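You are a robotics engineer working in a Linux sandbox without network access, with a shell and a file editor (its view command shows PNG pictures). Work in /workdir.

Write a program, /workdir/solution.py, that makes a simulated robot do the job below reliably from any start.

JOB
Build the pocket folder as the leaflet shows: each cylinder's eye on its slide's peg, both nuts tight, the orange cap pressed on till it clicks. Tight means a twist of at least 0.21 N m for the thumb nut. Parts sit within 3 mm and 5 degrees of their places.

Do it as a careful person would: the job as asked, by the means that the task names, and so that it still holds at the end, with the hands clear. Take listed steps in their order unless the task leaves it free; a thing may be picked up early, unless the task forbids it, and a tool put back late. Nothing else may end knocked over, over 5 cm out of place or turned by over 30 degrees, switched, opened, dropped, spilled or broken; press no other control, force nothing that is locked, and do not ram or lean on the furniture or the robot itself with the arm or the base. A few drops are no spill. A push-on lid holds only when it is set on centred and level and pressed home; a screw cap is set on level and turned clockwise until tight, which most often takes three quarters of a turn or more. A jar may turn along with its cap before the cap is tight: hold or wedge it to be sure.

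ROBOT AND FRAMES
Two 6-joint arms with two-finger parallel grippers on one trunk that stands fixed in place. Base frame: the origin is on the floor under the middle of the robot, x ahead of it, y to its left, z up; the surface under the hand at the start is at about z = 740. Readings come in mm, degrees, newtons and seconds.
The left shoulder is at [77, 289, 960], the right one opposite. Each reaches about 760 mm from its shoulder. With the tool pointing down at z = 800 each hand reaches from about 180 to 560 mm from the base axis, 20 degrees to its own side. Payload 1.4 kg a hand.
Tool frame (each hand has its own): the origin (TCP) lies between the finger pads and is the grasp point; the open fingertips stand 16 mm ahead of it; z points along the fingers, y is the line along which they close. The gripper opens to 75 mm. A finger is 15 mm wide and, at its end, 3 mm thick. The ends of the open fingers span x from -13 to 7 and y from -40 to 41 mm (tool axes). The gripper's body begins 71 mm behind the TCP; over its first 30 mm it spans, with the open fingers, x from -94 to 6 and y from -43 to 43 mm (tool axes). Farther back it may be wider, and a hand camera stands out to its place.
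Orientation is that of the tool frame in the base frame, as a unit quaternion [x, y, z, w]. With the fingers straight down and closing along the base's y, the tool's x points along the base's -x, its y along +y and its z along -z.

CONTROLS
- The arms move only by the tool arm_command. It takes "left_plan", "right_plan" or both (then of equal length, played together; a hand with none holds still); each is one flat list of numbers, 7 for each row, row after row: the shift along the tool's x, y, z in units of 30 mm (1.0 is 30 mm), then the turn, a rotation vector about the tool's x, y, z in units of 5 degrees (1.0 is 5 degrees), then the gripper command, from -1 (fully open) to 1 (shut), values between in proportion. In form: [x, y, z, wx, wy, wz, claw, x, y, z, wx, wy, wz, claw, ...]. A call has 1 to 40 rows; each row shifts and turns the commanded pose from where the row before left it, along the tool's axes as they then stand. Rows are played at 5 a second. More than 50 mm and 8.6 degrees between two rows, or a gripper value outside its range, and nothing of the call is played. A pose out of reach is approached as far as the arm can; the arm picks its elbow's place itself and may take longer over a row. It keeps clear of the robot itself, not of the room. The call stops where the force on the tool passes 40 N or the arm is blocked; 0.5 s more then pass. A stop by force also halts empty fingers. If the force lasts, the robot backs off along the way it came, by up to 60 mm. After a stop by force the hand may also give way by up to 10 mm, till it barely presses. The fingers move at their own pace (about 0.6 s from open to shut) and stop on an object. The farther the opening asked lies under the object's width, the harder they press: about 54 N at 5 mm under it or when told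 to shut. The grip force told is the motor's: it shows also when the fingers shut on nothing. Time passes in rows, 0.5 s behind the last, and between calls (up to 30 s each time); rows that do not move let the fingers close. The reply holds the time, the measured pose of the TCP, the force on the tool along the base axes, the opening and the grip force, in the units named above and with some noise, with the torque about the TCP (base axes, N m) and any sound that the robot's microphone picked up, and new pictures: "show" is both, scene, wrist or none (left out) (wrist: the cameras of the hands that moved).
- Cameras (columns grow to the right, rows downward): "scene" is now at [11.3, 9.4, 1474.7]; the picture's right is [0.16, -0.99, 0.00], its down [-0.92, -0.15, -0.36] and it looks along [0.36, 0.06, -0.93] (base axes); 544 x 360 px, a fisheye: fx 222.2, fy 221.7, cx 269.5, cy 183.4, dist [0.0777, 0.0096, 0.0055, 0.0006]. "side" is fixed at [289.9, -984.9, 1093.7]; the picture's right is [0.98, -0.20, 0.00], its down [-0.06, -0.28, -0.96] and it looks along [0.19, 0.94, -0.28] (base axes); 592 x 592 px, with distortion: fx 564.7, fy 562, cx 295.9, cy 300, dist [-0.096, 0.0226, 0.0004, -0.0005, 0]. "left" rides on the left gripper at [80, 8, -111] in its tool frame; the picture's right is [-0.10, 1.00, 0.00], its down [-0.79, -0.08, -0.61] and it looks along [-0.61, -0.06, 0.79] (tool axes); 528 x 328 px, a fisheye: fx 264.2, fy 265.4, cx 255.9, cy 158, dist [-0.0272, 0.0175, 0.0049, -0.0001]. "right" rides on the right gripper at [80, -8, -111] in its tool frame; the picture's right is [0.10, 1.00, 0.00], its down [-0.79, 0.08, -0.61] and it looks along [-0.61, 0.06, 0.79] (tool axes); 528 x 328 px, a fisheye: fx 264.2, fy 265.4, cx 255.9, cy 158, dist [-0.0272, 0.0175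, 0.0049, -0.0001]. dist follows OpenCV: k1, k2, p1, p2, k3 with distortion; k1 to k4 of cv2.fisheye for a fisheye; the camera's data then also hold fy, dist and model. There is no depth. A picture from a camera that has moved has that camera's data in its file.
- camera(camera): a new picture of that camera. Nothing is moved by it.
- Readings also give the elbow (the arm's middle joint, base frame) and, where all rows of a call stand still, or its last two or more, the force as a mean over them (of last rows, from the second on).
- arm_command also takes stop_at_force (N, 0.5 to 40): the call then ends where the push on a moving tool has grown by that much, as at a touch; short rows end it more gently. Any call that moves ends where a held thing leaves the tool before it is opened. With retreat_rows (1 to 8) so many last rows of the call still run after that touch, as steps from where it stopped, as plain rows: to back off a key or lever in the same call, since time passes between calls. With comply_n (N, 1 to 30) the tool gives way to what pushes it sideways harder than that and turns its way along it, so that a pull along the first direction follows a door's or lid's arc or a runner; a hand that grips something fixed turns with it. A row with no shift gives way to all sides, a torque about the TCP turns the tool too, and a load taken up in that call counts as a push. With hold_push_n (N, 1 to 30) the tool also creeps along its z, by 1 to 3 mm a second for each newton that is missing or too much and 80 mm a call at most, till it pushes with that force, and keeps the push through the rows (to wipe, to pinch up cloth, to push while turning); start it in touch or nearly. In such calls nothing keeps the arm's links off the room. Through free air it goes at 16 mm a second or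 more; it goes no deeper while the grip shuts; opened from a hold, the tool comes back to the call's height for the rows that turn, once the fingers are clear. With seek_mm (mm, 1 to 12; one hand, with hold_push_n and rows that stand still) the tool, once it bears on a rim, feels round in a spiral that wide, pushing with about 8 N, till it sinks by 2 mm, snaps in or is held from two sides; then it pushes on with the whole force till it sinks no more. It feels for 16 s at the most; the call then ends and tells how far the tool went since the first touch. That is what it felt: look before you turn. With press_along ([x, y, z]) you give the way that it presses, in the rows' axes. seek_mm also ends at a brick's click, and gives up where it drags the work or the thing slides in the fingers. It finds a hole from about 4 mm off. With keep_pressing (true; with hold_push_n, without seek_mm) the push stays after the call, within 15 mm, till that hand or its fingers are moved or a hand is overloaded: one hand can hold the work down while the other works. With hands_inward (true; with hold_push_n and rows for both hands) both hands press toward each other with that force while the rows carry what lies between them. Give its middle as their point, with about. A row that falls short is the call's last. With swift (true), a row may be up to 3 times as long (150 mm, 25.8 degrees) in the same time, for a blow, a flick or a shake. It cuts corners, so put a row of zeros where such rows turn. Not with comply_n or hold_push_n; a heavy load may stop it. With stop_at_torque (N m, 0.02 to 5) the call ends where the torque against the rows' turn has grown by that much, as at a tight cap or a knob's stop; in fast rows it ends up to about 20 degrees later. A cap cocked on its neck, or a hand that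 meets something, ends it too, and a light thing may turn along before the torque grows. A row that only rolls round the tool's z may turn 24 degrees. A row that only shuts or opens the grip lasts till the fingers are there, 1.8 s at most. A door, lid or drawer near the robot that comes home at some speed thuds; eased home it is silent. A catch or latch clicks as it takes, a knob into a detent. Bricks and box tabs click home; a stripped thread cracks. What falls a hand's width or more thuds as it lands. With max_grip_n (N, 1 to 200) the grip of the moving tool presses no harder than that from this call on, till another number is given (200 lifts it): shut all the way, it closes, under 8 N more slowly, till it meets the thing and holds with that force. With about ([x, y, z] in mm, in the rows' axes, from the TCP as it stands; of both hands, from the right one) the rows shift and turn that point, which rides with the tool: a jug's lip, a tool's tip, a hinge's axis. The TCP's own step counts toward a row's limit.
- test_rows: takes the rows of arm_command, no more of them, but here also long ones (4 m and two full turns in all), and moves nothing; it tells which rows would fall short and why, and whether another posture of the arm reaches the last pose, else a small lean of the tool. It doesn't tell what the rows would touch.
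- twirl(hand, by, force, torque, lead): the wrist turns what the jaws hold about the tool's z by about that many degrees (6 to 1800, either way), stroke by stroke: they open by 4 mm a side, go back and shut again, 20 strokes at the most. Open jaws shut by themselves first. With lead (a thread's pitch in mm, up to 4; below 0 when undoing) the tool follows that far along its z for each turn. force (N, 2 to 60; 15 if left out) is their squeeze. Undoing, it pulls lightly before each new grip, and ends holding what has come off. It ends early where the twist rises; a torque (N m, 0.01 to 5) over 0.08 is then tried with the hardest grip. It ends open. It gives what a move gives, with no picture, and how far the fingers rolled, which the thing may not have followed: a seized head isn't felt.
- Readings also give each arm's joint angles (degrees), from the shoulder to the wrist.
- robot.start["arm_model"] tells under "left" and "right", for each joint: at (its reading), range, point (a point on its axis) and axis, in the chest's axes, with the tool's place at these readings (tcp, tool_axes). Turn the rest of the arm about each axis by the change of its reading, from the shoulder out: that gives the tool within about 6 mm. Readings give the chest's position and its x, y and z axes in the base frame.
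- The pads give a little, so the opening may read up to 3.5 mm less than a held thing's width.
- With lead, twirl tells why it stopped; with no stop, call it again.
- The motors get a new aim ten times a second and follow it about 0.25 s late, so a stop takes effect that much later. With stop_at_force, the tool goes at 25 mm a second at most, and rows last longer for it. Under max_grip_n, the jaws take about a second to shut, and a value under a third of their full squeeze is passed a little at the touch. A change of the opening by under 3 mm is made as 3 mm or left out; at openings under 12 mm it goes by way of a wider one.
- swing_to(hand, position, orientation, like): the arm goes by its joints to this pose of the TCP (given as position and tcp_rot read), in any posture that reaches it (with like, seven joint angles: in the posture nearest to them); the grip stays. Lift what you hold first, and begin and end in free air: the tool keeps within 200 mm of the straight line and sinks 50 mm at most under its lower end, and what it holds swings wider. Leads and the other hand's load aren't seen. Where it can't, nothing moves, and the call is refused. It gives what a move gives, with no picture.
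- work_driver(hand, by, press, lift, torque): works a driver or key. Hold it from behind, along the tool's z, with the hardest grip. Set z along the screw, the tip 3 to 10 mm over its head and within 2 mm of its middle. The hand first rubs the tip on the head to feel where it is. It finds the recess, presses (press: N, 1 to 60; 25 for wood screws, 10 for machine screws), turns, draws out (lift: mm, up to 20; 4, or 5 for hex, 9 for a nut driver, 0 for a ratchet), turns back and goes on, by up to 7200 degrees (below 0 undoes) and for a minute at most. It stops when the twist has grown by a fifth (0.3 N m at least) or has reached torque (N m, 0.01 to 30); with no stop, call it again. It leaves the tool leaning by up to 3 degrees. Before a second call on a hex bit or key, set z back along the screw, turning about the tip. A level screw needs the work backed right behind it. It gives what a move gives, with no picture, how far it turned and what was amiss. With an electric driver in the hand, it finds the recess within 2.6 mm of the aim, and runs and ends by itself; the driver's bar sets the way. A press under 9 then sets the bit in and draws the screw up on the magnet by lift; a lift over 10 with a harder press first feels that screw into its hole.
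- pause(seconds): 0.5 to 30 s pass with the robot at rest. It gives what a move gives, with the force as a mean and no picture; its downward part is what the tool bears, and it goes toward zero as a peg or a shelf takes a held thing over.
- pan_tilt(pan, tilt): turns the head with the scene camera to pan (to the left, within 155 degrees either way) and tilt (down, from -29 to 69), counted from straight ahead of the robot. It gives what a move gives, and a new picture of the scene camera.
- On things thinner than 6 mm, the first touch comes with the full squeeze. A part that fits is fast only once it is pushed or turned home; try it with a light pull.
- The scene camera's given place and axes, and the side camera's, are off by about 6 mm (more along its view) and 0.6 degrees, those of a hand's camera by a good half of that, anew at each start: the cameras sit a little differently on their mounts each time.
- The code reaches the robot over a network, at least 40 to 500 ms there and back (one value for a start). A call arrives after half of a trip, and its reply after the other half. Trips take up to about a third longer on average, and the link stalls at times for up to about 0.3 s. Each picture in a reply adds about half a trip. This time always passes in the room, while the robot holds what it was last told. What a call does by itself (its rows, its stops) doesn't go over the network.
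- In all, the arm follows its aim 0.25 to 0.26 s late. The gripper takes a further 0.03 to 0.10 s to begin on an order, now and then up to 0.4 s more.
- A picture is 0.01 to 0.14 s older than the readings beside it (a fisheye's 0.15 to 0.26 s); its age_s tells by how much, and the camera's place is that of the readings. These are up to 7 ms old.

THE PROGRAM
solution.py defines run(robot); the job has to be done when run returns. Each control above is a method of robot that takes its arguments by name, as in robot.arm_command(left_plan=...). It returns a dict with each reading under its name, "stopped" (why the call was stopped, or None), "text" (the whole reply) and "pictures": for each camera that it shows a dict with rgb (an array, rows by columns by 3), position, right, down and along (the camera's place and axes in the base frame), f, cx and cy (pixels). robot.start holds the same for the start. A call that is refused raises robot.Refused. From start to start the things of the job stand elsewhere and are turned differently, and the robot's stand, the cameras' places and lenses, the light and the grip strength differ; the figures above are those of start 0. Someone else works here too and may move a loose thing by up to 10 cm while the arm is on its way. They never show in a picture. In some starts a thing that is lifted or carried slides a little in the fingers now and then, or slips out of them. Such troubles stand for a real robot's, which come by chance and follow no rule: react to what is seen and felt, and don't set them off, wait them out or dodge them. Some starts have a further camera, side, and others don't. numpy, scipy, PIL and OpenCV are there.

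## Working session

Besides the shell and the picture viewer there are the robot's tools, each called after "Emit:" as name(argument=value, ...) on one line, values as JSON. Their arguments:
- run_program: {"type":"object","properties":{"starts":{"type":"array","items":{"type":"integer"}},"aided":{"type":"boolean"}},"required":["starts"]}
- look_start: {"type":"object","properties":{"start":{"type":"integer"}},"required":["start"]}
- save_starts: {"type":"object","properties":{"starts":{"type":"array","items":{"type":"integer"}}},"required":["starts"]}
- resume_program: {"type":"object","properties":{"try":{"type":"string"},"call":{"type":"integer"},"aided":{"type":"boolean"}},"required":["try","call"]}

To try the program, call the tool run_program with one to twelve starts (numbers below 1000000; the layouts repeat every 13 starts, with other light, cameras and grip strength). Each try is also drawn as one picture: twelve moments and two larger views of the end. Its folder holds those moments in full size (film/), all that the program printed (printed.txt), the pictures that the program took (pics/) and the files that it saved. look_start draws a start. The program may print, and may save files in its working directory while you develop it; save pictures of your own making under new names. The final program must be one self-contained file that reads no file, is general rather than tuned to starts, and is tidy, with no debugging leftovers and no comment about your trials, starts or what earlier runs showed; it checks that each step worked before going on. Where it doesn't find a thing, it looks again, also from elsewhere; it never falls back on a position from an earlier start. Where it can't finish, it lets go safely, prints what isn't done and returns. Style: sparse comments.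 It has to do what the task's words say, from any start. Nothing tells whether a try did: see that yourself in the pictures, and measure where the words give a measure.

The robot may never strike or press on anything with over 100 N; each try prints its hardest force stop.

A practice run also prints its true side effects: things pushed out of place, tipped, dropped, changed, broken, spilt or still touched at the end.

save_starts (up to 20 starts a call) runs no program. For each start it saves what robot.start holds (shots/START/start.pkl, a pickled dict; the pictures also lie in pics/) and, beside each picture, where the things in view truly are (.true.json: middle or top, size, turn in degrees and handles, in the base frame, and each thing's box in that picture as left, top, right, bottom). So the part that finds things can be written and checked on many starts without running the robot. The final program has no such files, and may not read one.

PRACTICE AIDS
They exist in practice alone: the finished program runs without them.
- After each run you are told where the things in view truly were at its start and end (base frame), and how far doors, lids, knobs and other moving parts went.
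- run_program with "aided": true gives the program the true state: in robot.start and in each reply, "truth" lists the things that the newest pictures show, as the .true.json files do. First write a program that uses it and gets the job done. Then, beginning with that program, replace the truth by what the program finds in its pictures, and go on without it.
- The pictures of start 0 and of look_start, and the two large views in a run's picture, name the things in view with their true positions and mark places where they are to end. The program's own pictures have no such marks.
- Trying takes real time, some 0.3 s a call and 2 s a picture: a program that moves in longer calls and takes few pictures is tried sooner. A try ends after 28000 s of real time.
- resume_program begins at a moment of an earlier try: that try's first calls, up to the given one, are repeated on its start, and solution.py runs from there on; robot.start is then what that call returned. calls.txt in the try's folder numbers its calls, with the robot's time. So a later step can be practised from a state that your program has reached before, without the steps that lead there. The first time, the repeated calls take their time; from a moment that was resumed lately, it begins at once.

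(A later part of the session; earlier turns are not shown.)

Emit:
run_program(starts=[3,4,5,6,7,10,11,12], aided=true)

```text
start 3: the program ran to its end; ended at 190 s after 92 calls; force stops 0; side effects: none; picture: runs/022_start3/film.png
truly, at the start (base frame, mm): pocket template middle [531.0, 275.0, 750.0], turned -81.0 degrees; long folding slide middle [264.0, 186.0, 752.0], turned -46.0 degrees; air cylinder middle [365.0, -267.0, 757.0], turned 80.0 degrees; long folding slide middle [727.0, 434.0, 752.0], turned 6.0 degrees; air cylinder middle [582.0, -339.0, 757.0], turned 137.0 degrees; short folding slide middle [315.0, 376.0, 752.0], turned -87.0 degrees; air cylinder middle [342.0, 40.0, 757.0], turned -162.0 degrees; short folding slide middle [545.0, 404.0, 752.0], turned 55.0 degrees; air cylinder middle [659.0, -263.0, 757.0], turned -91.0 degrees; bridge bar middle [302.0, -454.0, 745.0], turned 16.0 degrees; spacer sleeve middle [773.0, -383.0, 751.0], turned -142.0 degrees; spacer sleeve middle [586.0, -250.0, 751.0], turned 44.0 degrees; thumb nut middle [463.0, -278.0, 747.0], turned -44.0 degrees; thumb nut middle [467.0, -392.0, 747.0], turned 59.0 degrees; size coding cap middle [685.0, -419.0, 752.0], turned 159.0 degrees
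truly, at the end (base frame, mm): pocket template middle [531.0, 275.0, 750.0], turned -81.0 degrees; long folding slide middle [264.0, 186.0, 752.0], turned -46.0 degrees; air cylinder middle [365.0, -267.0, 757.0], turned 80.0 degrees; long folding slide middle [727.0, 434.0, 752.0], turned 6.0 degrees; air cylinder middle [559.0, -328.0, 757.0], turned 115.0 degrees; short folding slide middle [315.0, 376.0, 752.0], turned -87.0 degrees; air cylinder middle [342.0, 40.0, 757.0], turned -162.0 degrees; short folding slide middle [545.0, 404.0, 752.0], turned 55.0 degrees; air cylinder middle [659.0, -263.0, 757.0], turned -91.0 degrees; bridge bar middle [302.0, -454.0, 745.0], turned 16.0 degrees; spacer sleeve middle [749.0, -377.0, 751.0], turned -142.0 degrees; spacer sleeve middle [586.0, -250.0, 751.0], turned 44.0 degrees; thumb nut middle [463.0, -278.0, 747.0], turned -44.0 degrees; thumb nut middle [467.0, -392.0, 747.0], turned 59.0 degrees; size coding cap middle [689.0, -418.0, 752.0], turned 171.0 degrees
94/34 nut:0.90/69 sle:0.80/32 nut:0.89/69
   look 24 #54 103s r [-0.1  0.2 -0.2 -0.  -0.1 -0. ] cyl:0.90/62 sle:0.90/25 cyl:0.88/97 cap:0.92/30 bar?:0.19/0 nut:0.78/61
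   look 25 #57 110s l [-2.6  0.1 -0.3  0.2 -0.2  0.1] pla:0.82/399 cyl:0.77/62 sle:0.77/30
   look 26 #59 113s l [ 1.5  0.   0.3  0.   0.3 -0.2] pla:0.90/89 lon:0.95/93 tem:0.92/24
   look 27 #61 116s l [ 0.   0.4 -0.2 -0.   0.   0. ] sho?:0.66/4 lon:0.95/66
   look 28 #63 119s l [-0.1 -0.  -0.1  0.1 -0.  -0. ] lon:0.93/61
   look 29 #65 124s l [ 0.1  0.1  0.4 -0.3  0.  -0. ] pla:0.90/392 cyl:0.94/125 sho:0.92/72 tem:0.95/152
 new long slide [727.28 428.18 752.1 ] 0.55 [('long slide', np.float64(0.55))]
   look 30 #67 127s l [ 1.1 -0.1  0.5  0.1  0.2  0.2] pla:0.90/482 cyl:0.90/52 cyl:0.95/75 sho:0.91/49 tem:0.87/131 sle:0.80/30 nut:0.79/39
   look 31 #69 131s l [-0.9 -0.2  0.9 -0.1 -0.1 -0.1] pla:0.89/272 cyl:0.91/74 sho:0.92/34 tem:0.96/187 lon:0.93/78
   look 32 #71 135s l [ 0.6  0.4 -0.6 -0.1  0.2 -0. ] pla:0.88/93 cyl:0.92/90 tem:0.92/96 sho:0.88/84 sho:0.89/66
   look 33 #73 140s l [ 0.1  0.2 -0.2 -0.2 -0.  -0. ] pla:0.86/164 sho:0.88/59 sho:0.93/80
   look 34 #75 143s l [ 0.1 -0.3 -0.3  0.1  0.  -0.2] pla:0.87/251 sho:0.89/95 tem:0.97/177 lon:0.90/64
   look 35 #77 146s l [-0.1 -0.2  0.2  0.1  0.1  0.1] sho:0.92/75 tem:0.97/62 lon:0.85/60
MISSING ['long slide']
CHECKPOINT 77 surveyed None 146s
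DRAG sleeve [ 773.74 -391.11  750.7 ] right 55.0 [-10.  79.  48.  -4.  90.  90.] [-94.24  12.03   0.  ]
   look 36 #80 159s r [-0.9  0.   0.6  0.1 -0.2  0. ] cap:0.95/68 sle:0.98/79
    poise 2.22 [ 0.03 -0.53  1.26 -0.76 -0.23 -0.08]
    poise 1.55 [-0.02  0.67 -1.27  0.81 -0.01  0.03]
    poise 0.85 [ 0.04 -0.09 -0.34 -0.01  0.04  0.06]
   look 37 #84 167s r [ 0.5  0.3  0.1 -0.1  0.1  0.1] sle:0.96/81
 over 1.2 [-1.17  8.28 -3.8  -0.69 -0.07 -0.08] [([773.0, -383.0, 751.0], -142.0, 0), ([586.0, -250.0, 751.0], 44.0, 0)]
   look 38 #87 170s r [ 0.5 -0.   0.  -0.   0.1  0.1] sle:0.89/52
 pressed [-1.41 -1.03  0.54 -0.05  0.05 -0.05] [-13.2, 2.5, 6.8] [([773.0, -383.0, 751.0], -142.0, 1), ([586.0, -250.0, 751.0], 44.0, 0)]
   look 39 #89 175s r [ 0.  0. -0.  0. -0. -0.]
 dragged [  2.06 -20.89   2.49   3.22   0.46  -0.43] [7.6, -1.2, -3.2] [([749.0, -377.0, 751.0], -142.0, 0), ([586.0, -250.0, 751.0], 44.0, 0)]
   look 40 #91 178s r [-0.4 -2.   2.7 -0.  -0.1 -0.1] cyl:0.91/20 cyl:0.75/73 cap:0.91/20 sle?:0.08/67
 new sleeve [ 751.61 -385.96  750.7 ] 0.68 []
 gone sleeve [ 678.16 -376.79  750.7 ]

start 4: the program ran to its end; ended at 129 s after 59 calls; force stops 0; side effects: none; picture: runs/022_start4/film.png
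truly, at the start (base frame, mm): pocket template middle [493.0, 367.0, 750.0], turned -90.0 degrees; long folding slide middle [452.0, 602.0, 752.0], turned 161.0 degrees; air cylinder middle [362.0, -139.0, 757.0], turned 52.0 degrees; long folding slide middle [664.0, 424.0, 752.0], turned -177.0 degrees; air cylinder middle [384.0, 71.0, 757.0], turned -171.0 degrees; short folding slide middle [740.0, 293.0, 752.0], turned 60.0 degrees; air cylinder middle [406.0, 200.0, 757.0], turned 179.0 degrees; short folding slide middle [374.0, 481.0, 752.0], turned -150.0 degrees; air cylinder middle [684.0, -269.0, 757.0], turned -178.0 degrees; bridge bar middle [362.0, -288.0, 745.0], turned -5.0 degrees; spacer sleeve middle [531.0, -291.0, 751.0], turned 2.0 degrees; spacer sleeve middle [541.0, -149.0, 751.0], turned -118.0 degrees; thumb nut middle [795.0, -280.0, 747.0], turned -27.0 degrees; thumb nut middle [501.0, -203.0, 747.0], turned 37.0 degrees; size coding cap middle [620.0, -127.0, 752.0], turned -80.0 degrees
truly, at the end (base frame, mm): pocket template middle [493.0, 367.0, 750.0], turned -90.0 degrees; long folding slide middle [452.0, 602.0, 752.0], turned 161.0 degrees; air cylinder middle [362.0, -139.0, 757.0], turned 52.0 degrees; long folding slide middle [664.0, 424.0, 752.0], turned -177.0 degrees; air cylinder middle [384.0, 71.0, 757.0], turned -171.0 degrees; short folding slide middle [740.0, 293.0, 752.0], turned 60.0 degrees; air cylinder middle [406.0, 200.0, 757.0], turned 179.0 degrees; short folding slide middle [374.0, 481.0, 752.0], turned -150.0 degrees; air cylinder middle [684.0, -269.0, 757.0], turned -178.0 degrees; bridge bar middle [362.0, -288.0, 745.0], turned -5.0 degrees; spacer sleeve middle [531.0, -291.0, 751.0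], turned 2.0 degrees; spacer sleeve middle [541.0, -149.0, 751.0], turned -118.0 degrees; thumb nut middle [739.0, -310.0, 747.0], turned -33.0 degrees; thumb nut middle [501.0, -203.0, 747.0], turned 37.0 degrees; size coding cap middle [620.0, -127.0, 752.0], turned -80.0 degrees
 799.43 -279.98  747.38] 0.52 [('nut', np.float64(0.43))]
   look 10 #26 54s r [-1.4  1.8 -3.6 -0.6 -0.5 -0.1] pla:0.83/69 cyl:0.82/73 cyl:0.91/38 bar:0.90/67 nut:0.72/38
 new cylinder [ 684.77 -268.94  756.85] 0.57 [('cylinder', np.float64(0.54))]
 new sleeve [ 531.92 -291.87  750.7 ] 0.59 [('sleeve', np.float64(0.51))]
   look 11 #28 59s r [-2.7  4.4  1.6 -0.4  0.4  0.4] pla:0.85/188 cyl:0.96/87 bar:0.96/65 nut:0.71/37
   look 12 #30 63s r [-1.4 -0.5 -0.7 -0.2  0.1  0.2] pla:0.86/318 cyl?:0.65/4 cap:0.93/35 bar:0.92/25 nut:0.76/63 sle:0.91/46 nut:0.67/36 cyl:0.90/85 sle:0.95/53
   look 13 #32 66s r [-0.3  0.4 -0.1 -0.2 -0.1  0. ] nut:0.78/29 cyl:0.85/72 sle:0.91/42
MISSING []
CHECKPOINT 32 surveyed None 66s
DRAG nut [ 799.49 -281.32  747.37] right 65.0 [-3. 93. 31. -7. 84. 84.] [-65.46 -68.85   0.  ]
   look 14 #34 77s r [-1.6 -1.2 -0.1  0.1 -0.3  0. ] nut:0.86/92 cyl:0.71/127
    poise 0.2 [-0.07 -0.08 -0.15 -0.2  -0.28  0.31]
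   look 15 #36 80s r [-1.9  0.3  1.3 -0.1 -0.2 -0.2] nut:0.81/86
 over 2.5 [-2.48  6.84 -0.67 -0.25 -0.37 -0.36] []
    poise 0.51 [-0.05  0.3   0.61 -0.45 -0.2  -0.02]
   look 16 #38 84s r [ 0.3  0.   0.1 -0.   0.   0. ] nut:0.90/93
 over 0.9 [-0.57 19.85 -2.86 -1.44 -0.21 -0.09] []
   look 17 #41 87s r [ 0.8 -0.  -0.2 -0.   0.2  0.1] nut:0.65/58
 pressed [-0.15  0.07  0.63 -0.08 -0.14  0.  ] [-3.9, -1.0, 6.3] []
   look 18 #43 92s r [ 0. -0.  0.  0. -0. -0.]
 dragged [  8.91 -15.92   1.37   2.04   1.05  -0.  ] [8.7, 0.1, -4.1] []
   look 19 #45 95s r [-0.7  0.2 -0.6  0.  -0.3 -0.2] nut?:0.01/91 cyl:0.88/58
 new nut [ 768.96 -305.54  747.37] 0.74 []
 gone nut [ 732.27 -349.09  747.37]
DRAG nut [ 768.96 -305.54  747.37] right 55.0 [-5. 81. 46. -1. 84. 83.] [-91.95 -23.87   0.  ]
   look 20 #47 101s r [-1.1 -0.   0.5  0.1 -0.1  0.1] cyl:0.76/148 nut:0.83/94
    poise 2.1 [-0.1   0.14 -0.95  0.5   0.11 -0.08]
    poise 1.7 [-0.08 -0.13  0.93 -0.25 -0.09 -0.07]
    poise 0.48 [ 0.08  0.33 -0.09  0.1   0.2   0.09]
   look 21 #51 109s r [ 0.7  0.3  0.2 -0.1  0.1  0.1] nut:0.85/97
 over 1.2 [-1.47 16.51 -5.54 -1.46  0.01 -0.15] []
   look 22 #54 113s r [ 0.1 -0.2 -0.2  0.   0.   0. ] nut:0.72/64
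 pressed [-1.35  0.16  0.78 -0.2   0.05  0.02] [-2.7, 0.0, 4.3] []
   look 23 #56 118s r [ 0. -0.  0. -0. -0. -0.]
 dragged [  3.19 -16.16   3.     2.48   0.45   0.01] [7.8, 0.4, -3.8] []
   look 24 #58 120s r [-0.4  0.1 -0.5  0.1 -0.2 -0.1] cyl:0.91/129 nut?:0.04/94
 new nut [ 743.82 -310.95  747.37] 0.73 []
 gone nut [ 675.88 -328.57  747.37]

start 5: the program ran to its end; ended at 177 s after 84 calls; force stops 0; side effects: none; picture: runs/022_start5/film.png
truly, at the start (base frame, mm): pocket template middle [274.0, 105.0, 750.0], turned -93.0 degrees; long folding slide middle [487.0, 532.0, 752.0], turned -173.0 degrees; air cylinder middle [799.0, -232.0, 757.0], turned 46.0 degrees; long folding slide middle [732.0, 554.0, 752.0], turned -20.0 degrees; air cylinder middle [543.0, -314.0, 757.0], turned -129.0 degrees; short folding slide middle [484.0, 399.0, 752.0], turned -162.0 degrees; air cylinder middle [509.0, -144.0, 757.0], turned -51.0 degrees; short folding slide middle [606.0, 485.0, 752.0], turned -149.0 degrees; air cylinder middle [640.0, -200.0, 757.0], turned 59.0 degrees; bridge bar middle [373.0, -410.0, 745.0], turned -46.0 degrees; spacer sleeve middle [708.0, -214.0, 751.0], turned 164.0 degrees; spacer sleeve middle [373.0, 58.0, 751.0], turned -124.0 degrees; thumb nut middle [359.0, -19.0, 747.0], turned 65.0 degrees; thumb nut middle [395.0, -170.0, 747.0], turned 128.0 degrees; size coding cap middle [694.0, -284.0, 752.0], turned 31.0 degrees
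truly, at the end (base frame, mm): pocket template middle [274.0, 105.0, 750.0], turned -93.0 degrees; long folding slide middle [487.0, 532.0, 752.0], turned -173.0 degrees; air cylinder middle [799.0, -232.0, 757.0], turned 46.0 degrees; long folding slide middle [726.0, 553.0, 752.0], turned -19.0 degrees; air cylinder middle [543.0, -314.0, 757.0], turned -129.0 degrees; short folding slide middle [484.0, 399.0, 752.0], turned -162.0 degrees; air cylinder middle [509.0, -144.0, 757.0], turned -51.0 degrees; short folding slide middle [606.0, 485.0, 752.0], turned -149.0 degrees; air cylinder middle [640.0, -200.0, 757.0], turned 59.0 degrees; bridge bar middle [373.0, -410.0, 745.0], turned -46.0 degrees; spacer sleeve middle [708.0, -214.0, 751.0], turned 164.0 degrees; spacer sleeve middle [373.0, 58.0, 751.0], turned -124.0 degrees; thumb nut middle [359.0, -19.0, 747.0], turned 65.0 degrees; thumb nut middle [395.0, -170.0, 747.0], turned 128.0 degrees; size coding cap middle [694.0, -284.0, 752.0], turned 31.0 degrees
.4 0.1 0.6 0.  0.2 0.1] sho:0.88/58 lon:0.97/147
    poise 0.62 [-0.04 -0.13  0.3  -0.05 -0.04 -0.2 ]
   look 20 #52 114s l [ 0.7 -1.1 -0.2  0.1 -0.   0. ] lon:0.92/123
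 over 3.1 [  2.12 -12.44  -2.53   1.08   0.15  -0.01] [([487.0, 532.0, 752.0], -173.0, 0), ([729.0, 553.0, 752.0], -20.0, 0)]
    poise 0.54 [-0.06  0.03  0.05 -0.25 -0.08 -0.14]
   look 21 #54 117s l [ 0.3  0.2  0.3 -0.  -0.  -0. ] lon:0.91/139
 over 0.9 [ -0.94 -11.23  -4.75   0.88  -0.03  -0.02] [([487.0, 532.0, 752.0], -173.0, 0), ([729.0, 553.0, 752.0], -20.0, 0)]
   look 22 #58 122s l [-0.9  0.  -0.3 -0.  -0.2 -0.1] lon:0.85/117
 pressed [-0.88  0.48 -0.38  0.16  0.02 -0.13] [-4.5, -2.5, 8.2] [([487.0, 532.0, 752.0], -173.0, 0), ([729.0, 553.0, 752.0], -20.0, 0)]
   look 23 #60 127s l [ 0. -0.  0. -0.  0. -0.]
 dragged [13.52 16.71  2.16 -2.04  1.7   0.66] [9.2, 1.9, -1.7] [([487.0, 532.0, 752.0], -173.0, 0), ([727.0, 553.0, 752.0], -19.0, 0)]
   look 24 #62 129s l [ 0.3 -0.1 -0.1  0.2  0.1 -0.1] sho:0.85/83 lon?:0.00/143
 new long slide [726.53 554.92 752.1 ] 0.75 []
 gone long slide [640.23 593.45 752.1 ]
TROUBLE the cylinder is out of reach
DRAG long slide [726.53 554.92 752.1 ] left 55.0 [-25.  84.  40.   4.  86.  87.] [-86.74  38.75   0.  ]
   look 25 #67 146s l [1.  0.  0.2 0.  0.2 0.1] sho:0.87/61 lon:0.96/148
    poise 1.53 [-0.17  0.34 -1.03  0.68 -0.26 -0.04]
    poise 0.98 [ 0.07 -0.54  1.1  -0.49  0.27  0.16]
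   look 26 #70 151s l [ 1.2 -1.   0.1  0.1  0.1  0.1] lon:0.89/123
 over 3.0 [  1.04 -11.89  -1.54   0.98   0.15   0.15] [([487.0, 532.0, 752.0], -173.0, 0), ([727.0, 553.0, 752.0], -19.0, 0)]
    poise 1.53 [ 0.15  0.3  -0.41  0.19  0.16  0.09]
    poise 0.25 [ 0.01 -0.09  0.32 -0.16  0.12  0.21]
   look 27 #73 157s l [-0.3  0.5  0.4 -0.1 -0.1 -0.1] lon:0.92/145
 over 1.5 [ -1.81 -12.71  -5.03   1.2    0.03   0.28] [([487.0, 532.0, 752.0], -173.0, 0), ([727.0, 553.0, 752.0], -19.0, 0)]
   look 28 #76 160s l [-1.   0.  -0.4 -0.  -0.2 -0.1] lon:0.94/118
 pressed [-1.66  0.1  -0.17  0.35  0.08  0.16] [-9.9, -4.1, 8.5] [([487.0, 532.0, 752.0], -173.0, 0), ([727.0, 553.0, 752.0], -19.0, 0)]
   look 29 #78 165s l [ 0.  0.  0.  0.  0. -0.]
 dragged [12.91 15.92  4.01 -2.01  1.53  0.81] [8.6, 2.3, -2.1] [([487.0, 532.0, 752.0], -173.0, 0), ([726.0, 553.0, 752.0], -19.0, 0)]
   look 30 #80 168s l [-0.2  0.1 -0.4  0.1  0.1 -0. ] sho:0.91/75 lon?:0.00/129
 new long slide [724.16 555.33 752.1 ] 0.76 []
 gone long slide [639.53 593.06 752.1 ]
TROUBLE the cylinder is out of reach

start 6: the program ran to its end; ended at 153 s after 74 calls; force stops 0; side effects: none; picture: runs/022_start6/film.png
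truly, at the start (base frame, mm): pocket template middle [458.0, 260.0, 750.0], turned -172.0 degrees; long folding slide middle [395.0, 400.0, 752.0], turned 80.0 degrees; air cylinder middle [459.0, -307.0, 757.0], turned -85.0 degrees; long folding slide middle [787.0, 330.0, 752.0], turned -18.0 degrees; air cylinder middle [564.0, -221.0, 757.0], turned -164.0 degrees; short folding slide middle [608.0, 356.0, 752.0], turned -154.0 degrees; air cylinder middle [276.0, -225.0, 757.0], turned 131.0 degrees; short folding slide middle [637.0, 251.0, 752.0], turned 148.0 degrees; air cylinder middle [705.0, -319.0, 757.0], turned -98.0 degrees; bridge bar middle [463.0, -491.0, 745.0], turned 98.0 degrees; spacer sleeve middle [534.0, -313.0, 751.0], turned -167.0 degrees; spacer sleeve middle [670.0, -248.0, 751.0], turned 93.0 degrees; thumb nut middle [323.0, -49.0, 747.0], turned 69.0 degrees; thumb nut middle [349.0, -326.0, 747.0], turned -49.0 degrees; size coding cap middle [573.0, -401.0, 752.0], turned -102.0 degrees
truly, at the end (base frame, mm): pocket template middle [458.0, 260.0, 750.0], turned -172.0 degrees; long folding slide middle [395.0, 400.0, 752.0], turned 80.0 degrees; air cylinder middle [459.0, -307.0, 757.0], turned -85.0 degrees; long folding slide middle [781.0, 330.0, 752.0], turned -18.0 degrees; air cylinder middle [564.0, -221.0, 757.0], turned -164.0 degrees; short folding slide middle [608.0, 356.0, 752.0], turned -154.0 degrees; air cylinder middle [276.0, -225.0, 757.0], turned 131.0 degrees; short folding slide middle [629.0, 251.0, 752.0], turned 152.0 degrees; air cylinder middle [705.0, -319.0, 757.0], turned -98.0 degrees; bridge bar middle [463.0, -491.0, 745.0], turned 98.0 degrees; spacer sleeve middle [534.0, -313.0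, 751.0], turned -167.0 degrees; spacer sleeve middle [670.0, -248.0, 751.0], turned 93.0 degrees; thumb nut middle [323.0, -49.0, 747.0], turned 69.0 degrees; thumb nut middle [349.0, -326.0, 747.0], turned -49.0 degrees; size coding cap middle [573.0, -401.0, 752.0], turned -102.0 degrees
   -0.17  -1.03] [8.2, 0.3, -2.1] [([395.0, 400.0, 752.0], 80.0, 0), ([785.0, 330.0, 752.0], -18.0, 0)]
   look 18 #47 96s l [-0.4  0.1  0.3 -0.1 -0.  -0.2] sho:0.81/137 sho:0.93/40 lon?:0.02/131
 new long slide [790.31 323.32 752.1 ] 0.7 []
 gone long slide [696.69 321.01 752.1 ]
DRAG long slide [790.31 323.32 752.1 ] left 55.0 [  2.  84.  40.   0.  95. -83.] [-94.95  -3.03   0.  ]
   look 19 #49 105s l [-0.3  0.4  0.7 -0.1 -0.1 -0. ] sho:0.96/54 lon:0.91/155
    poise 0.76 [ 0.03 -0.13  0.57 -0.18  0.03 -0.27]
   look 20 #51 108s l [ 3.  -0.3 -1.6  0.1  0.3  0.2] lon:0.96/130
 over 2.7 [ 2.04 17.9  -5.26 -1.65  0.25 -0.54] [([395.0, 400.0, 752.0], 80.0, 0), ([785.0, 330.0, 752.0], -18.0, 0)]
    poise 0.21 [-0.01  0.03 -0.1   0.03 -0.1   0.18]
   look 21 #53 110s l [-2.1 -0.4  0.5 -0.  -0.3 -0.3] lon:0.92/121
 over 1.7 [ 0.65  8.19 -4.36 -0.51  0.12  0.06] [([395.0, 400.0, 752.0], 80.0, 0), ([785.0, 330.0, 752.0], -18.0, 0)]
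   look 22 #56 114s l [ 1.8  0.4 -0.4  0.   0.1  0.1] lon:0.92/122
 pressed [ 0.65  0.33 -0.57 -0.46 -0.11  0.09] [-0.9, 0.1, 6.5] [([395.0, 400.0, 752.0], 80.0, 0), ([785.0, 330.0, 752.0], -18.0, 0)]
   look 23 #58 119s l [-0.  0.  0. -0. -0.  0.]
 dragged [  0.46 -16.82   1.33   2.08  -0.23  -0.66] [8.4, 1.0, -1.8] [([395.0, 400.0, 752.0], 80.0, 0), ([781.0, 330.0, 752.0], -18.0, 0)]
   look 24 #60 122s l [ 0.  -0.1 -0.1 -0.  -0.1 -0.1] sho:0.79/137 sho:0.83/38 lon?:0.10/144
 new long slide [785.17 324.08 752.1 ] 0.68 []
 gone long slide [695.32 321.29 752.1 ]
DRAG long slide [785.17 324.08 752.1 ] left 50.0 [  2.  82.  41.   7.  94. -83.] [-94.95  -3.15   0.  ]
   look 25 #62 131s l [ 0.1 -0.1 -0.4  0.2 -0.   0.1] sho:0.91/86 lon:0.93/153
    poise 0.92 [-0.01  0.1  -0.29 -0.12 -0.07 -0.22]
   look 26 #64 134s l [-0.2  0.1  0.1 -0.  -0.1 -0.1] lon:0.91/133
 over 1.0 [-0.19  9.05 -5.15 -0.59 -0.11 -0.14] [([395.0, 400.0, 752.0], 80.0, 0), ([781.0, 330.0, 752.0], -18.0, 0)]
   look 27 #69 139s l [ 0.7  0.4 -0.2 -0.   0.   0. ] lon:0.93/119
 pressed [ 0.01  0.08 -0.86 -0.13 -0.22 -0.26] [2.9, -0.4, 6.8] [([395.0, 400.0, 752.0], 80.0, 0), ([781.0, 330.0, 752.0], -18.0, 0)]
   look 28 #71 144s l [ 0. -0.  0. -0. -0. -0.]
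 dragged [ -0.12 -16.37   3.05   2.19  -0.46  -0.79] [8.2, 0.4, -2.1] [([395.0, 400.0, 752.0], 80.0, 0), ([781.0, 330.0, 752.0], -18.0, 0)]
   look 29 #73 147s l [-0.2 -0.1  0.1 -0.1  0.1 -0. ] sho:0.82/136 sho:0.86/52 lon?:0.03/120
 new long slide [785.6  323.75 752.1 ] 0.72 []
 gone long slide [690.54 321.36 752.1 ]

start 7: the program ran to its end; ended at 143 s after 62 calls; force stops 0; side effects: none; picture: runs/022_start7/film.png
truly, at the start (base frame, mm): pocket template middle [617.0, 333.0, 750.0], turned 104.0 degrees; long folding slide middle [447.0, 327.0, 752.0], turned 177.0 degrees; air cylinder middle [607.0, -322.0, 757.0], turned -118.0 degrees; long folding slide middle [405.0, 484.0, 752.0], turned -71.0 degrees; air cylinder middle [327.0, -68.0, 757.0], turned 50.0 degrees; short folding slide middle [558.0, 564.0, 752.0], turned 141.0 degrees; air cylinder middle [261.0, -221.0, 757.0], turned -129.0 degrees; short folding slide middle [277.0, 271.0, 752.0], turned 5.0 degrees; air cylinder middle [640.0, -213.0, 757.0], turned -113.0 degrees; bridge bar middle [528.0, -466.0, 745.0], turned 33.0 degrees; spacer sleeve middle [326.0, -212.0, 751.0], turned -1.0 degrees; thumb nut middle [466.0, -281.0, 747.0], turned 122.0 degrees; thumb nut middle [770.0, -278.0, 747.0], turned -123.0 degrees; size coding cap middle [556.0, -173.0, 752.0], turned 4.0 degrees
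truly, at the end (base frame, mm): pocket template middle [617.0, 333.0, 750.0], turned 104.0 degrees; long folding slide middle [447.0, 327.0, 752.0], turned 177.0 degrees; air cylinder middle [607.0, -322.0, 757.0], turned -118.0 degrees; long folding slide middle [405.0, 484.0, 752.0], turned -71.0 degrees; air cylinder middle [327.0, -68.0, 757.0], turned 50.0 degrees; short folding slide middle [558.0, 564.0, 752.0], turned 141.0 degrees; air cylinder middle [261.0, -221.0, 757.0], turned -129.0 degrees; short folding slide middle [277.0, 271.0, 752.0], turned 5.0 degrees; air cylinder middle [571.0, -242.0, 757.0], turned -98.0 degrees; bridge bar middle [528.0, -466.0, 745.0], turned 33.0 degrees; spacer sleeve middle [326.0, -212.0, 751.0], turned -1.0 degrees; spacer sleeve middle [755.0, -195.0, 751.0], turned -4.0 degrees; thumb nut middle [466.0, -281.0, 747.0], turned 122.0 degrees; thumb nut middle [778.0, -273.0, 747.0], turned -126.0 degrees; size coding cap middle [556.0, -173.0, 752.0], turned 4.0 degrees
.2] cyl:0.86/41 nut:0.83/93
 new nut [ 767.57 -292.73  747.38] 0.69 [('nut', np.float64(0.49))]
DRAG sleeve [ 770.61 -201.16  750.7 ] right 55.0 [ 5. 83. 40.  2. 89. 91.] [-74.94 -58.38   0.  ]
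   look 15 #36 84s r [-1.4 -1.5 -1.3  0.2  0.1 -0.1] pla:0.66/23 cyl:0.87/132 sle:0.92/77 nut:0.65/47
 new nut [ 766.97 -292.27  747.37] 0.37 [('nut', np.float64(0.34))]
    poise 0.88 [-0.06  0.18  0.09  0.08  0.02  0.36]
   look 16 #38 88s r [ 0.5  0.7  1.2 -0.2 -0.1  0.1] pla:0.66/8 sle:0.90/81
 over 3.1 [-3.24 14.6  -5.29 -1.3  -0.18 -0.32] [([326.0, -212.0, 751.0], -1.0, 0), ([772.0, -187.0, 751.0], -6.0, 0)]
    poise 0.98 [-0.    0.41 -0.93  0.39 -0.11 -0.31]
   look 17 #40 91s r [-0.4  0.9  1.2 -0.  -0.1 -0. ] pla:0.33/14 sle:0.93/81
 over 1.0 [-0.44  9.92 -4.68 -0.77 -0.18  0.32] [([326.0, -212.0, 751.0], -1.0, 0), ([772.0, -187.0, 751.0], -6.0, 0)]
   look 18 #43 94s r [ 0.7 -0.4 -0.7  0.1  0.2  0.1] pla:0.58/20 sle:0.92/52
 pressed [-0.71 -0.65 -0.07  0.07 -0.12  0.33] [-0.4, -1.0, 4.3] [([326.0, -212.0, 751.0], -1.0, 0), ([772.0, -187.0, 751.0], -6.0, 0)]
   look 19 #45 99s r [ 0.  0. -0. -0.  0.  0.]
 dragged [  3.01 -16.76   3.69   2.97   0.1    0.76] [8.8, 1.2, -2.0] [([326.0, -212.0, 751.0], -1.0, 0), ([755.0, -195.0, 751.0], -4.0, 0)]
   look 20 #47 102s r [-1.2 -0.1  0.2 -0.  -0.3 -0.2] bar?:0.58/3 cyl:0.94/141 cyl?:0.08/124 sle?:0.00/79 nut:0.84/43
 gone cylinder [ 636.77 -228.5   756.85]
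 gone sleeve [ 693.72 -259.79  750.7 ]
DRAG nut [ 767.19 -291.71  747.37] right 55.0 [  7.  80.  47.  -3.  97. -83.] [-92.04  23.51   0.  ]
   look 21 #49 115s r [ 1.   0.1  0.5 -0.   0.2  0.1] nut:0.75/94
 new nut [ 767.12 -292.95  747.38] 0.55 [('nut', np.float64(0.37))]
DRAG nut [ 767.12 -292.95  747.38] right 55.0 [  7.  80.  48.  -3.  97. -83.] [-92.    23.67   0.  ]
   look 22 #51 121s r [ 0.1  0.   0.1 -0.  -0.  -0. ] nut:0.79/94
    poise 0.61 [ 0.03 -0.55  0.55 -0.45  0.13  0.11]
   look 23 #53 124s r [-0.  -0.1 -0.1 -0.  -0.   0. ] nut:0.75/85
 over 0.7 [-0.01 -8.37 -2.29  0.57 -0.15 -0.01] []
   look 24 #57 129s r [ 1.2 -0.2  0.3 -0.   0.1  0.1] nut:0.66/55
 pressed [ 1.46  2.36  0.92 -0.2  -0.23  0.01] [-4.5, -1.0, 5.0] []
   look 25 #59 134s r [ 0.  0.  0. -0. -0. -0.]
 dragged [ 2.5  16.16  3.37 -2.55 -0.33  0.19] [7.5, 0.1, -3.0] []
   look 26 #61 137s r [ 0.2  0.3  0.1 -0.   0.2  0.1] cyl:0.78/134 cap:0.86/27 nut?:0.00/94
 new cylinder [ 568.3  -256.12  756.85] 0.71 []
 new nut [ 773.8  -288.19  747.38] 0.67 []
 gone nut [ 675.69 -269.3   747.38]

start 10: the program ran to its end; ended at 150 s after 69 calls; force stops 0; side effects: none; picture: runs/022_start10/film.png
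truly, at the start (base frame, mm): pocket template middle [308.0, 208.0, 750.0], turned -167.0 degrees; long folding slide middle [482.0, 298.0, 752.0], turned -5.0 degrees; air cylinder middle [506.0, -268.0, 757.0], turned -106.0 degrees; long folding slide middle [713.0, 388.0, 752.0], turned 163.0 degrees; air cylinder middle [480.0, -362.0, 757.0], turned 148.0 degrees; short folding slide middle [508.0, 409.0, 752.0], turned -105.0 degrees; air cylinder middle [285.0, -118.0, 757.0], turned -80.0 degrees; short folding slide middle [349.0, 38.0, 752.0], turned 111.0 degrees; air cylinder middle [677.0, -259.0, 757.0], turned -180.0 degrees; bridge bar middle [521.0, -526.0, 745.0], turned -51.0 degrees; spacer sleeve middle [349.0, -347.0, 751.0], turned 37.0 degrees; spacer sleeve middle [331.0, -25.0, 751.0], turned 62.0 degrees; thumb nut middle [786.0, -234.0, 747.0], turned -145.0 degrees; thumb nut middle [581.0, -389.0, 747.0], turned 62.0 degrees; size coding cap middle [779.0, -296.0, 752.0], turned -67.0 degrees
truly, at the end (base frame, mm): pocket template middle [308.0, 208.0, 750.0], turned -167.0 degrees; long folding slide middle [482.0, 298.0, 752.0], turned -5.0 degrees; air cylinder middle [506.0, -268.0, 757.0], turned -106.0 degrees; long folding slide middle [713.0, 388.0, 752.0], turned 163.0 degrees; air cylinder middle [480.0, -362.0, 757.0], turned 148.0 degrees; short folding slide middle [508.0, 409.0, 752.0], turned -105.0 degrees; air cylinder middle [285.0, -118.0, 757.0], turned -80.0 degrees; short folding slide middle [349.0, 38.0, 752.0], turned 111.0 degrees; air cylinder middle [677.0, -259.0, 757.0], turned -180.0 degrees; bridge bar middle [521.0, -526.0, 745.0], turned -51.0 degrees; spacer sleeve middle [349.0, -347.0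, 751.0], turned 37.0 degrees; spacer sleeve middle [331.0, -25.0, 751.0], turned 62.0 degrees; thumb nut middle [789.0, -236.0, 747.0], turned -138.0 degrees; thumb nut middle [581.0, -389.0, 747.0], turned 62.0 degrees; size coding cap middle [776.0, -296.0, 752.0], turned -67.0 degrees
    poise 0.97 [-0.02  0.55 -0.47  0.09 -0.34  0.09]
   look 15 #36 77s r [ 0.6  0.5  0.2  0.  -0.1  0.1] cap:0.94/72
 over 1.8 [-1.91 14.58 -6.03 -1.13 -0.32 -0.04] [([779.0, -296.0, 752.0], -67.0, 0)]
   look 16 #40 82s r [ 1.2  0.2 -0.7  0.1  0.2  0.2] cap:0.97/59
 pressed [-1.66  0.39 -0.92 -0.13 -0.18  0.14] [-4.3, 0.1, 5.6] [([779.0, -296.0, 752.0], -67.0, 0)]
   look 17 #42 86s r [-0.  0. -0. -0.  0.  0.]
 dragged [  0.81 -23.78   2.93   3.47  -0.06  -0.2 ] [7.5, -0.4, -4.4] [([776.0, -296.0, 752.0], -67.0, 0)]
   look 18 #44 89s r [-1.  -1.   1.3 -0.2  0.3 -0. ] cyl:0.93/189 cap?:0.09/28 nut:0.81/29 nut:0.84/52
 new cap [ 783.93 -306.02  751.  ] 0.61 []
 gone cap [ 690.76 -304.58  751.  ]
DRAG nut [ 794.16 -243.56  747.37] right 55.0 [ 10.  84.  38.   1.  96. -84.] [-85.67  41.05   0.  ]
   look 19 #46 104s r [ 0.5  0.   1.  -0.1  0.2  0.1] pla:0.57/52 cyl:0.85/180 nut:0.77/93 cap:0.97/72
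    poise 1.33 [ 0.04  0.5  -1.48  0.77  0.33 -0.14]
    poise 0.92 [ 0.08 -0.71  0.48 -0.11  0.16 -0.06]
   look 20 #49 109s r [ 0.9 -0.4 -1.2  0.1  0.1  0. ] pla:0.62/20 nut:0.73/78
 over 1.0 [ 0.15 -6.18 -1.26  0.5  -0.03  0.11] []
   look 21 #52 112s r [-0.6  0.2 -0.1 -0.  -0.1 -0.1] pla:0.46/6 nut:0.75/59
 pressed [ 0.53  0.75  0.43 -0.02  0.03  0.1 ] [-14.2, -2.0, 7.2] []
   look 22 #54 117s r [-0.  -0.6  1.7 -0.1 -0.1 -0. ] pla:0.83/32
 dragged [ 3.15 13.63  7.46 -2.11  0.3  -0.02] [9.4, 0.4, -4.7] []
   look 23 #56 119s r [ 0.2  0.3 -0.4  0.1 -0.1  0.1] pla:0.69/70 cyl:0.92/191 nut?:0.07/92
 new nut [ 789.44 -242.71  747.38] 0.67 []
 gone nut [ 708.42 -203.94  747.37]
DRAG nut [ 789.44 -242.71  747.38] right 55.0 [ 11.  82.  42.  -1.  96. -84.] [-68.83  12.77   0.  ]
   look 24 #58 128s r [-0.1  1.4  2.1 -0.2  0.2 -0.1] pla:0.66/55 cyl:0.83/176 cap:0.97/70 nut:0.77/91
    poise 1.06 [ 0.02  0.07  0.89 -0.56 -0.12  0.28]
    poise 0.79 [ 0.04 -0.16  0.18  0.15  0.01 -0.01]
   look 25 #61 133s r [-0.4 -0.1 -0.8  0.1 -0.  -0. ] pla:0.70/37 nut:0.77/95
 over 1.5 [  0.6  -12.92  -3.52   1.2    0.03   0.13] []
   look 26 #64 136s r [-0.5  0.1 -0.4  0.  -0.  -0. ] pla:0.43/16 nut:0.68/55
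 pressed [ 1.41  0.52  0.53  0.3  -0.    0.2 ] [-5.9, -0.5, 5.6] []
   look 27 #66 140s r [ 0.1 -0.2  0.  -0.   0.  -0. ] pla:0.54/5
 dragged [ 6.21 16.99  4.37 -2.01  0.66  0.62] [9.8, 0.1, -3.9] []
   look 28 #68 143s r [-0.1 -0.2  0.6 -0.1 -0.  -0.2] pla:0.64/68 cyl:0.93/196 cap:0.90/17 nut?:0.09/81
 new nut [ 797.49 -245.77  747.38] 0.6 []
 gone nut [ 720.52 -229.85  747.38]

start 11: the program ran to its end; ended at 97 s after 37 calls; force stops 0; side effects: none; picture: runs/022_start11/film.png
truly, at the start (base frame, mm): pocket template middle [312.0, 136.0, 750.0], turned -124.0 degrees; long folding slide middle [429.0, 387.0, 752.0], turned -178.0 degrees; air cylinder middle [592.0, -541.0, 757.0], turned -45.0 degrees; long folding slide middle [569.0, 372.0, 752.0], turned -140.0 degrees; air cylinder middle [477.0, 156.0, 757.0], turned 142.0 degrees; short folding slide middle [771.0, 203.0, 752.0], turned -175.0 degrees; air cylinder middle [442.0, -465.0, 757.0], turned -103.0 degrees; short folding slide middle [642.0, 234.0, 752.0], turned 99.0 degrees; air cylinder middle [610.0, -328.0, 757.0], turned -57.0 degrees; bridge bar middle [290.0, -489.0, 745.0], turned -104.0 degrees; spacer sleeve middle [329.0, -324.0, 751.0], turned -13.0 degrees; spacer sleeve middle [312.0, -208.0, 751.0], turned -43.0 degrees; thumb nut middle [651.0, -434.0, 747.0], turned 8.0 degrees; thumb nut middle [495.0, -329.0, 747.0], turned -61.0 degrees; size coding cap middle [560.0, -450.0, 752.0], turned -125.0 degrees
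truly, at the end (base frame, mm): pocket template middle [312.0, 136.0, 750.0], turned -124.0 degrees; long folding slide middle [429.0, 387.0, 752.0], turned -178.0 degrees; air cylinder middle [592.0, -541.0, 757.0], turned -45.0 degrees; long folding slide middle [569.0, 372.0, 752.0], turned -140.0 degrees; air cylinder middle [477.0, 156.0, 757.0], turned 142.0 degrees; short folding slide middle [771.0, 203.0, 752.0], turned -175.0 degrees; air cylinder middle [442.0, -465.0, 757.0], turned -103.0 degrees; short folding slide middle [642.0, 234.0, 752.0], turned 99.0 degrees; air cylinder middle [610.0, -328.0, 757.0], turned -57.0 degrees; bridge bar middle [290.0, -489.0, 745.0], turned -104.0 degrees; spacer sleeve middle [329.0, -324.0, 751.0], turned -13.0 degrees; spacer sleeve middle [312.0, -208.0, 751.0], turned -43.0 degrees; thumb nut middle [651.0, -434.0, 747.0], turned 8.0 degrees; thumb nut middle [495.0, -329.0, 747.0], turned -61.0 degrees; size coding cap middle [560.0, -450.0, 752.0], turned -125.0 degrees
495.17 -334.44  747.37] 0.43 []
 new nut [ 652.05 -441.41  747.37] 0.34 []
 new sleeve [ 328.48 -328.58  750.7 ] 0.37 []
   look 2 #9 18s l [-1.1  0.9  0.3  0.  -0.4 -0.3] pla:0.92/237 cyl:0.93/135 lon:0.89/17 sho:0.90/81 sho:0.88/42 tem:0.94/102
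 new template [312.95 131.6  750.  ] 0.52 [('template', np.float64(0.34))]
 new sleeve [ 312.86 -212.92  750.7 ] 0.32 []
   look 3 #11 22s l [ 1.1 -0.2  0.8 -0.8  0.1  0. ] pla:0.91/46 cyl:0.94/44 tem:0.99/132
 new long slide [429.88 383.52 752.1 ] 0.66 []
   look 4 #13 27s l [ 3.1  0.6 -1.   0.1 -0.5 -0.3] pla:0.87/175 cyl:0.89/62 tem:0.97/126 lon:0.88/62
   look 5 #15 31s l [ 0.4 -0.2 -0.2  0.1 -0.  -0.1] pla:0.89/297 cyl:0.95/121 lon:0.95/91 sho:0.87/68 sho:0.89/51 lon:0.95/37
   look 6 #17 35s l [ 0.2  0.5 -1.2  0.1  0.  -0. ] lon:0.91/84 sho:0.87/53 lon:0.90/74
 new short slide [771.36 197.43 752.1 ] 0.6 [('short slide', np.float64(0.58))]
   look 7 #20 42s r [-2.5  2.1 -1.8  1.3 -1.4 -1.7] pla:0.86/429 cyl?:0.57/3 nut:0.77/52 tem:0.93/140
 new cylinder [ 609.65 -332.82  756.85] 0.64 []
 new nut [ 494.46 -333.41  747.38] 0.55 [('nut', np.float64(0.43))]
   look 8 #22 46s r [-2.4 -1.8  1.4  0.1 -0.9 -0.5] pla:0.90/480 cyl:0.89/45 tem:0.99/136 sle:0.85/11 nut?:0.78/7
   look 9 #24 50s r [-1.6  1.8  0.  -0.6  0.4  0.2] pla:0.87/442 cyl:0.79/32 nut:0.78/10 tem:0.81/99 cyl:0.89/129
   look 10 #26 54s r [-1.4  0.3 -1.3 -0.6 -0.5 -0.1] pla:0.82/249 sle:0.92/40 sle:0.88/41
 new sleeve [ 328.55 -329.05  750.7 ] 0.4 [('sleeve', np.float64(0.37))]
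 new sleeve [ 312.14 -212.43  750.7 ] 0.44 [('sleeve', np.float64(0.32))]
   look 11 #28 60s r [-2.5  2.8  2.9 -0.4  0.5  0.4] pla:0.85/305 bar:0.98/79 cyl:0.87/92 sle:0.86/42 sle:0.92/40
 new cap [ 561.41 -455.53  751.  ] 0.55 [('cap', np.float64(0.48))]
 new sleeve [ 328.47 -328.63  750.7 ] 0.42 [('sleeve', np.float64(0.4))]
   look 12 #30 64s r [-0.7 -0.2 -0.8 -0.1  0.2  0.1] pla:0.84/472 cyl:0.93/106 cyl?:0.48/85 nut?:0.82/9 cyl:0.90/114 nut:0.77/68 cap:0.95/40
 new cylinder [ 591.41 -547.05  756.85] 0.61 [('cylinder', np.float64(0.0))]
   look 13 #32 68s r [ 0.8  0.9  0.8 -0.1  0.1  0.1] pla:0.91/73 cyl:0.94/138 nut:0.68/33 cyl:0.90/98 nut:0.73/59 cap:0.94/40 cyl:0.89/103
   look 14 #34 73s r [ 0.8 -1.1  0.4 -0.1  0.2 -0.2] pla:0.82/416 cyl:0.90/105 sho:0.80/55
   look 15 #36 77s r [-1.2  0.8 -0.5 -0.  -0.3  0.1] pla:0.85/258 nut:0.83/66 cyl:0.92/154 cyl?:0.63/3
 new nut [ 651.17 -439.64  747.37] 0.64 [('nut', np.float64(0.34))]
MISSING []
CHECKPOINT 36 surveyed None 77s

start 12: the program ran to its end; ended at 117 s after 50 calls; force stops 0; side effects: none; picture: runs/022_start12/film.png
truly, at the start (base frame, mm): pocket template middle [301.0, 109.0, 750.0], turned -89.0 degrees; long folding slide middle [565.0, 325.0, 752.0], turned -37.0 degrees; air cylinder middle [362.0, -2.0, 757.0], turned 161.0 degrees; long folding slide middle [746.0, 391.0, 752.0], turned -105.0 degrees; air cylinder middle [270.0, -130.0, 757.0], turned 117.0 degrees; short folding slide middle [441.0, 404.0, 752.0], turned -171.0 degrees; air cylinder middle [587.0, -271.0, 757.0], turned -120.0 degrees; short folding slide middle [644.0, 190.0, 752.0], turned -19.0 degrees; air cylinder middle [363.0, -136.0, 757.0], turned -104.0 degrees; bridge bar middle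 [534.0, -423.0, 745.0], turned -3.0 degrees; spacer sleeve middle [611.0, -365.0, 751.0], turned 158.0 degrees; spacer sleeve middle [786.0, -264.0, 751.0], turned 125.0 degrees; thumb nut middle [323.0, -284.0, 747.0], turned 33.0 degrees; thumb nut middle [496.0, -248.0, 747.0], turned -122.0 degrees; size coding cap middle [570.0, -371.0, 752.0], turned 0.0 degrees
truly, at the end (base frame, mm): pocket template middle [301.0, 109.0, 750.0], turned -89.0 degrees; long folding slide middle [565.0, 325.0, 752.0], turned -37.0 degrees; air cylinder middle [362.0, -2.0, 757.0], turned 161.0 degrees; long folding slide middle [746.0, 391.0, 752.0], turned -105.0 degrees; air cylinder middle [270.0, -130.0, 757.0], turned 117.0 degrees; short folding slide middle [441.0, 404.0, 752.0], turned -171.0 degrees; air cylinder middle [580.0, -272.0, 757.0], turned -119.0 degrees; short folding slide middle [644.0, 190.0, 752.0], turned -19.0 degrees; air cylinder middle [363.0, -136.0, 757.0], turned -104.0 degrees; bridge bar middle [534.0, -423.0, 745.0], turned -3.0 degrees; spacer sleeve middle [611.0, -365.0, 751.0], turned 158.0 degrees; spacer sleeve middle [754.0, -263.0, 751.0], turned 124.0 degrees; thumb nut middle [323.0, -284.0, 747.0], turned 33.0 degrees; thumb nut middle [496.0, -248.0, 747.0], turned -122.0 degrees; size coding cap middle [570.0, -371.0, 752.0], turned 0.0 degrees
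:0.91/356 cyl:0.90/100 cyl:0.94/132 bar:0.91/20 cyl:0.92/119 tem:0.95/99 cyl:0.93/128 cap:0.91/19 nut:0.87/71 sle:0.96/49 sle:0.94/33
 new sleeve [ 796.51 -248.68  750.7 ] 0.52 [('sleeve', np.float64(0.3))]
   look 10 #26 52s r [-0.6  1.1 -1.5 -0.5 -0.4  0. ] pla:0.90/100 cyl:0.92/83 cyl:0.89/50 nut:0.82/49 cyl:0.91/107 tem:0.93/39 nut:0.75/37
 new cylinder [ 276.33 -118.34  756.85] 0.73 [('cylinder', np.float64(0.31))]
 new nut [ 331.36 -272.55  747.37] 0.58 [('nut', np.float64(0.33))]
   look 11 #28 57s r [-1.4  0.3  1.3 -0.2  0.2  0.2] pla:0.89/286 cyl:0.94/79 bar:0.95/35 nut:0.75/37 cyl:0.94/93 nut:0.80/49
 new cylinder [368.69  11.83 756.85] 0.74 [('cylinder', np.float64(0.72))]
   look 12 #30 61s r [-0.9 -0.4 -0.1 -0.   0.1  0.1] pla:0.91/409 cyl:0.82/13 bar:0.97/58 cyl:0.94/112 cap:0.94/32 nut:0.80/64 sle:0.93/43 sle:0.94/30
   look 13 #32 65s r [ 0.3 -0.1  0.9  0.1  0.   0.2] pla:0.93/37 bar:0.97/87 cyl:0.89/82 cap:0.95/37 nut:0.89/50 sle:0.85/38
MISSING []
CHECKPOINT 32 surveyed None 65s
DRAG sleeve [ 795.83 -248.89  750.7 ] right 55.0 [-3. 80. 45. -3. 83. 88.] [-94.77  -6.58   0.  ]
   look 14 #34 77s r [-2.8 -0.3  0.9  0.  -0.4 -0.3] sle?:0.59/3 sle:0.95/77
    poise 1.56 [-0.11  0.55 -0.83  0.11 -0.18 -0.05]
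    poise 0.35 [-0.04 -0.18 -0.39  0.36 -0.06 -0.13]
   look 15 #37 82s r [-0.7  1.2  0.9 -0.1 -0.   0.1] sle:0.95/80
 over 3.1 [-3.11  6.81 -3.66 -0.8  -0.21  0.09] [([611.0, -365.0, 751.0], 158.0, 0), ([786.0, -264.0, 751.0], 125.0, 0)]
    poise 1.25 [-0.08  0.1   0.39  0.14 -0.19  0.07]
    poise 2.25 [ 0.22 -0.25  0.61 -0.36  0.2  -0.01]
    poise 1.55 [ 0.15  0.14 -0.22  0.03  0.12 -0.02]
    poise 0.59 [-0.09  0.05 -0.24  0.22 -0.18  0.04]
   look 16 #42 93s r [ 0.   0.   0.1 -0.  -0.  -0. ] sle:0.96/81
 over 0.4 [ 0.14 10.77 -4.01 -0.93 -0.17 -0.18] [([611.0, -365.0, 751.0], 158.0, 0), ([786.0, -264.0, 751.0], 125.0, 0)]
   look 17 #45 97s r [ 0.5 -0.   0.  -0.1  0.2  0.1] sle:0.94/51
 pressed [-0.22 -0.66  1.43 -0.35 -0.29 -0.13] [4.1, 0.6, 4.6] [([611.0, -365.0, 751.0], 158.0, 0), ([786.0, -264.0, 751.0], 125.0, 0)]
   look 18 #47 102s r [ 1.5  0.7 -1.5  0.2  0.3  0. ] pla:0.83/25
 dragged [  4.65 -19.98   3.76   3.14   0.55  -0.34] [8.5, 1.0, -3.6] [([611.0, -365.0, 751.0], 158.0, 0), ([754.0, -263.0, 751.0], 124.0, 0)]
   look 19 #49 104s r [-1.3 -1.7  2.8 -0.  -0.   0. ] pla:0.88/14 bar?:0.76/6 cyl:0.86/193 cap:0.91/58 sle?:0.52/8 sle?:0.00/78
 new sleeve [ 762.33 -247.94  750.7 ] 0.56 []
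 gone sleeve [ 702.36 -253.9   750.7 ]
```

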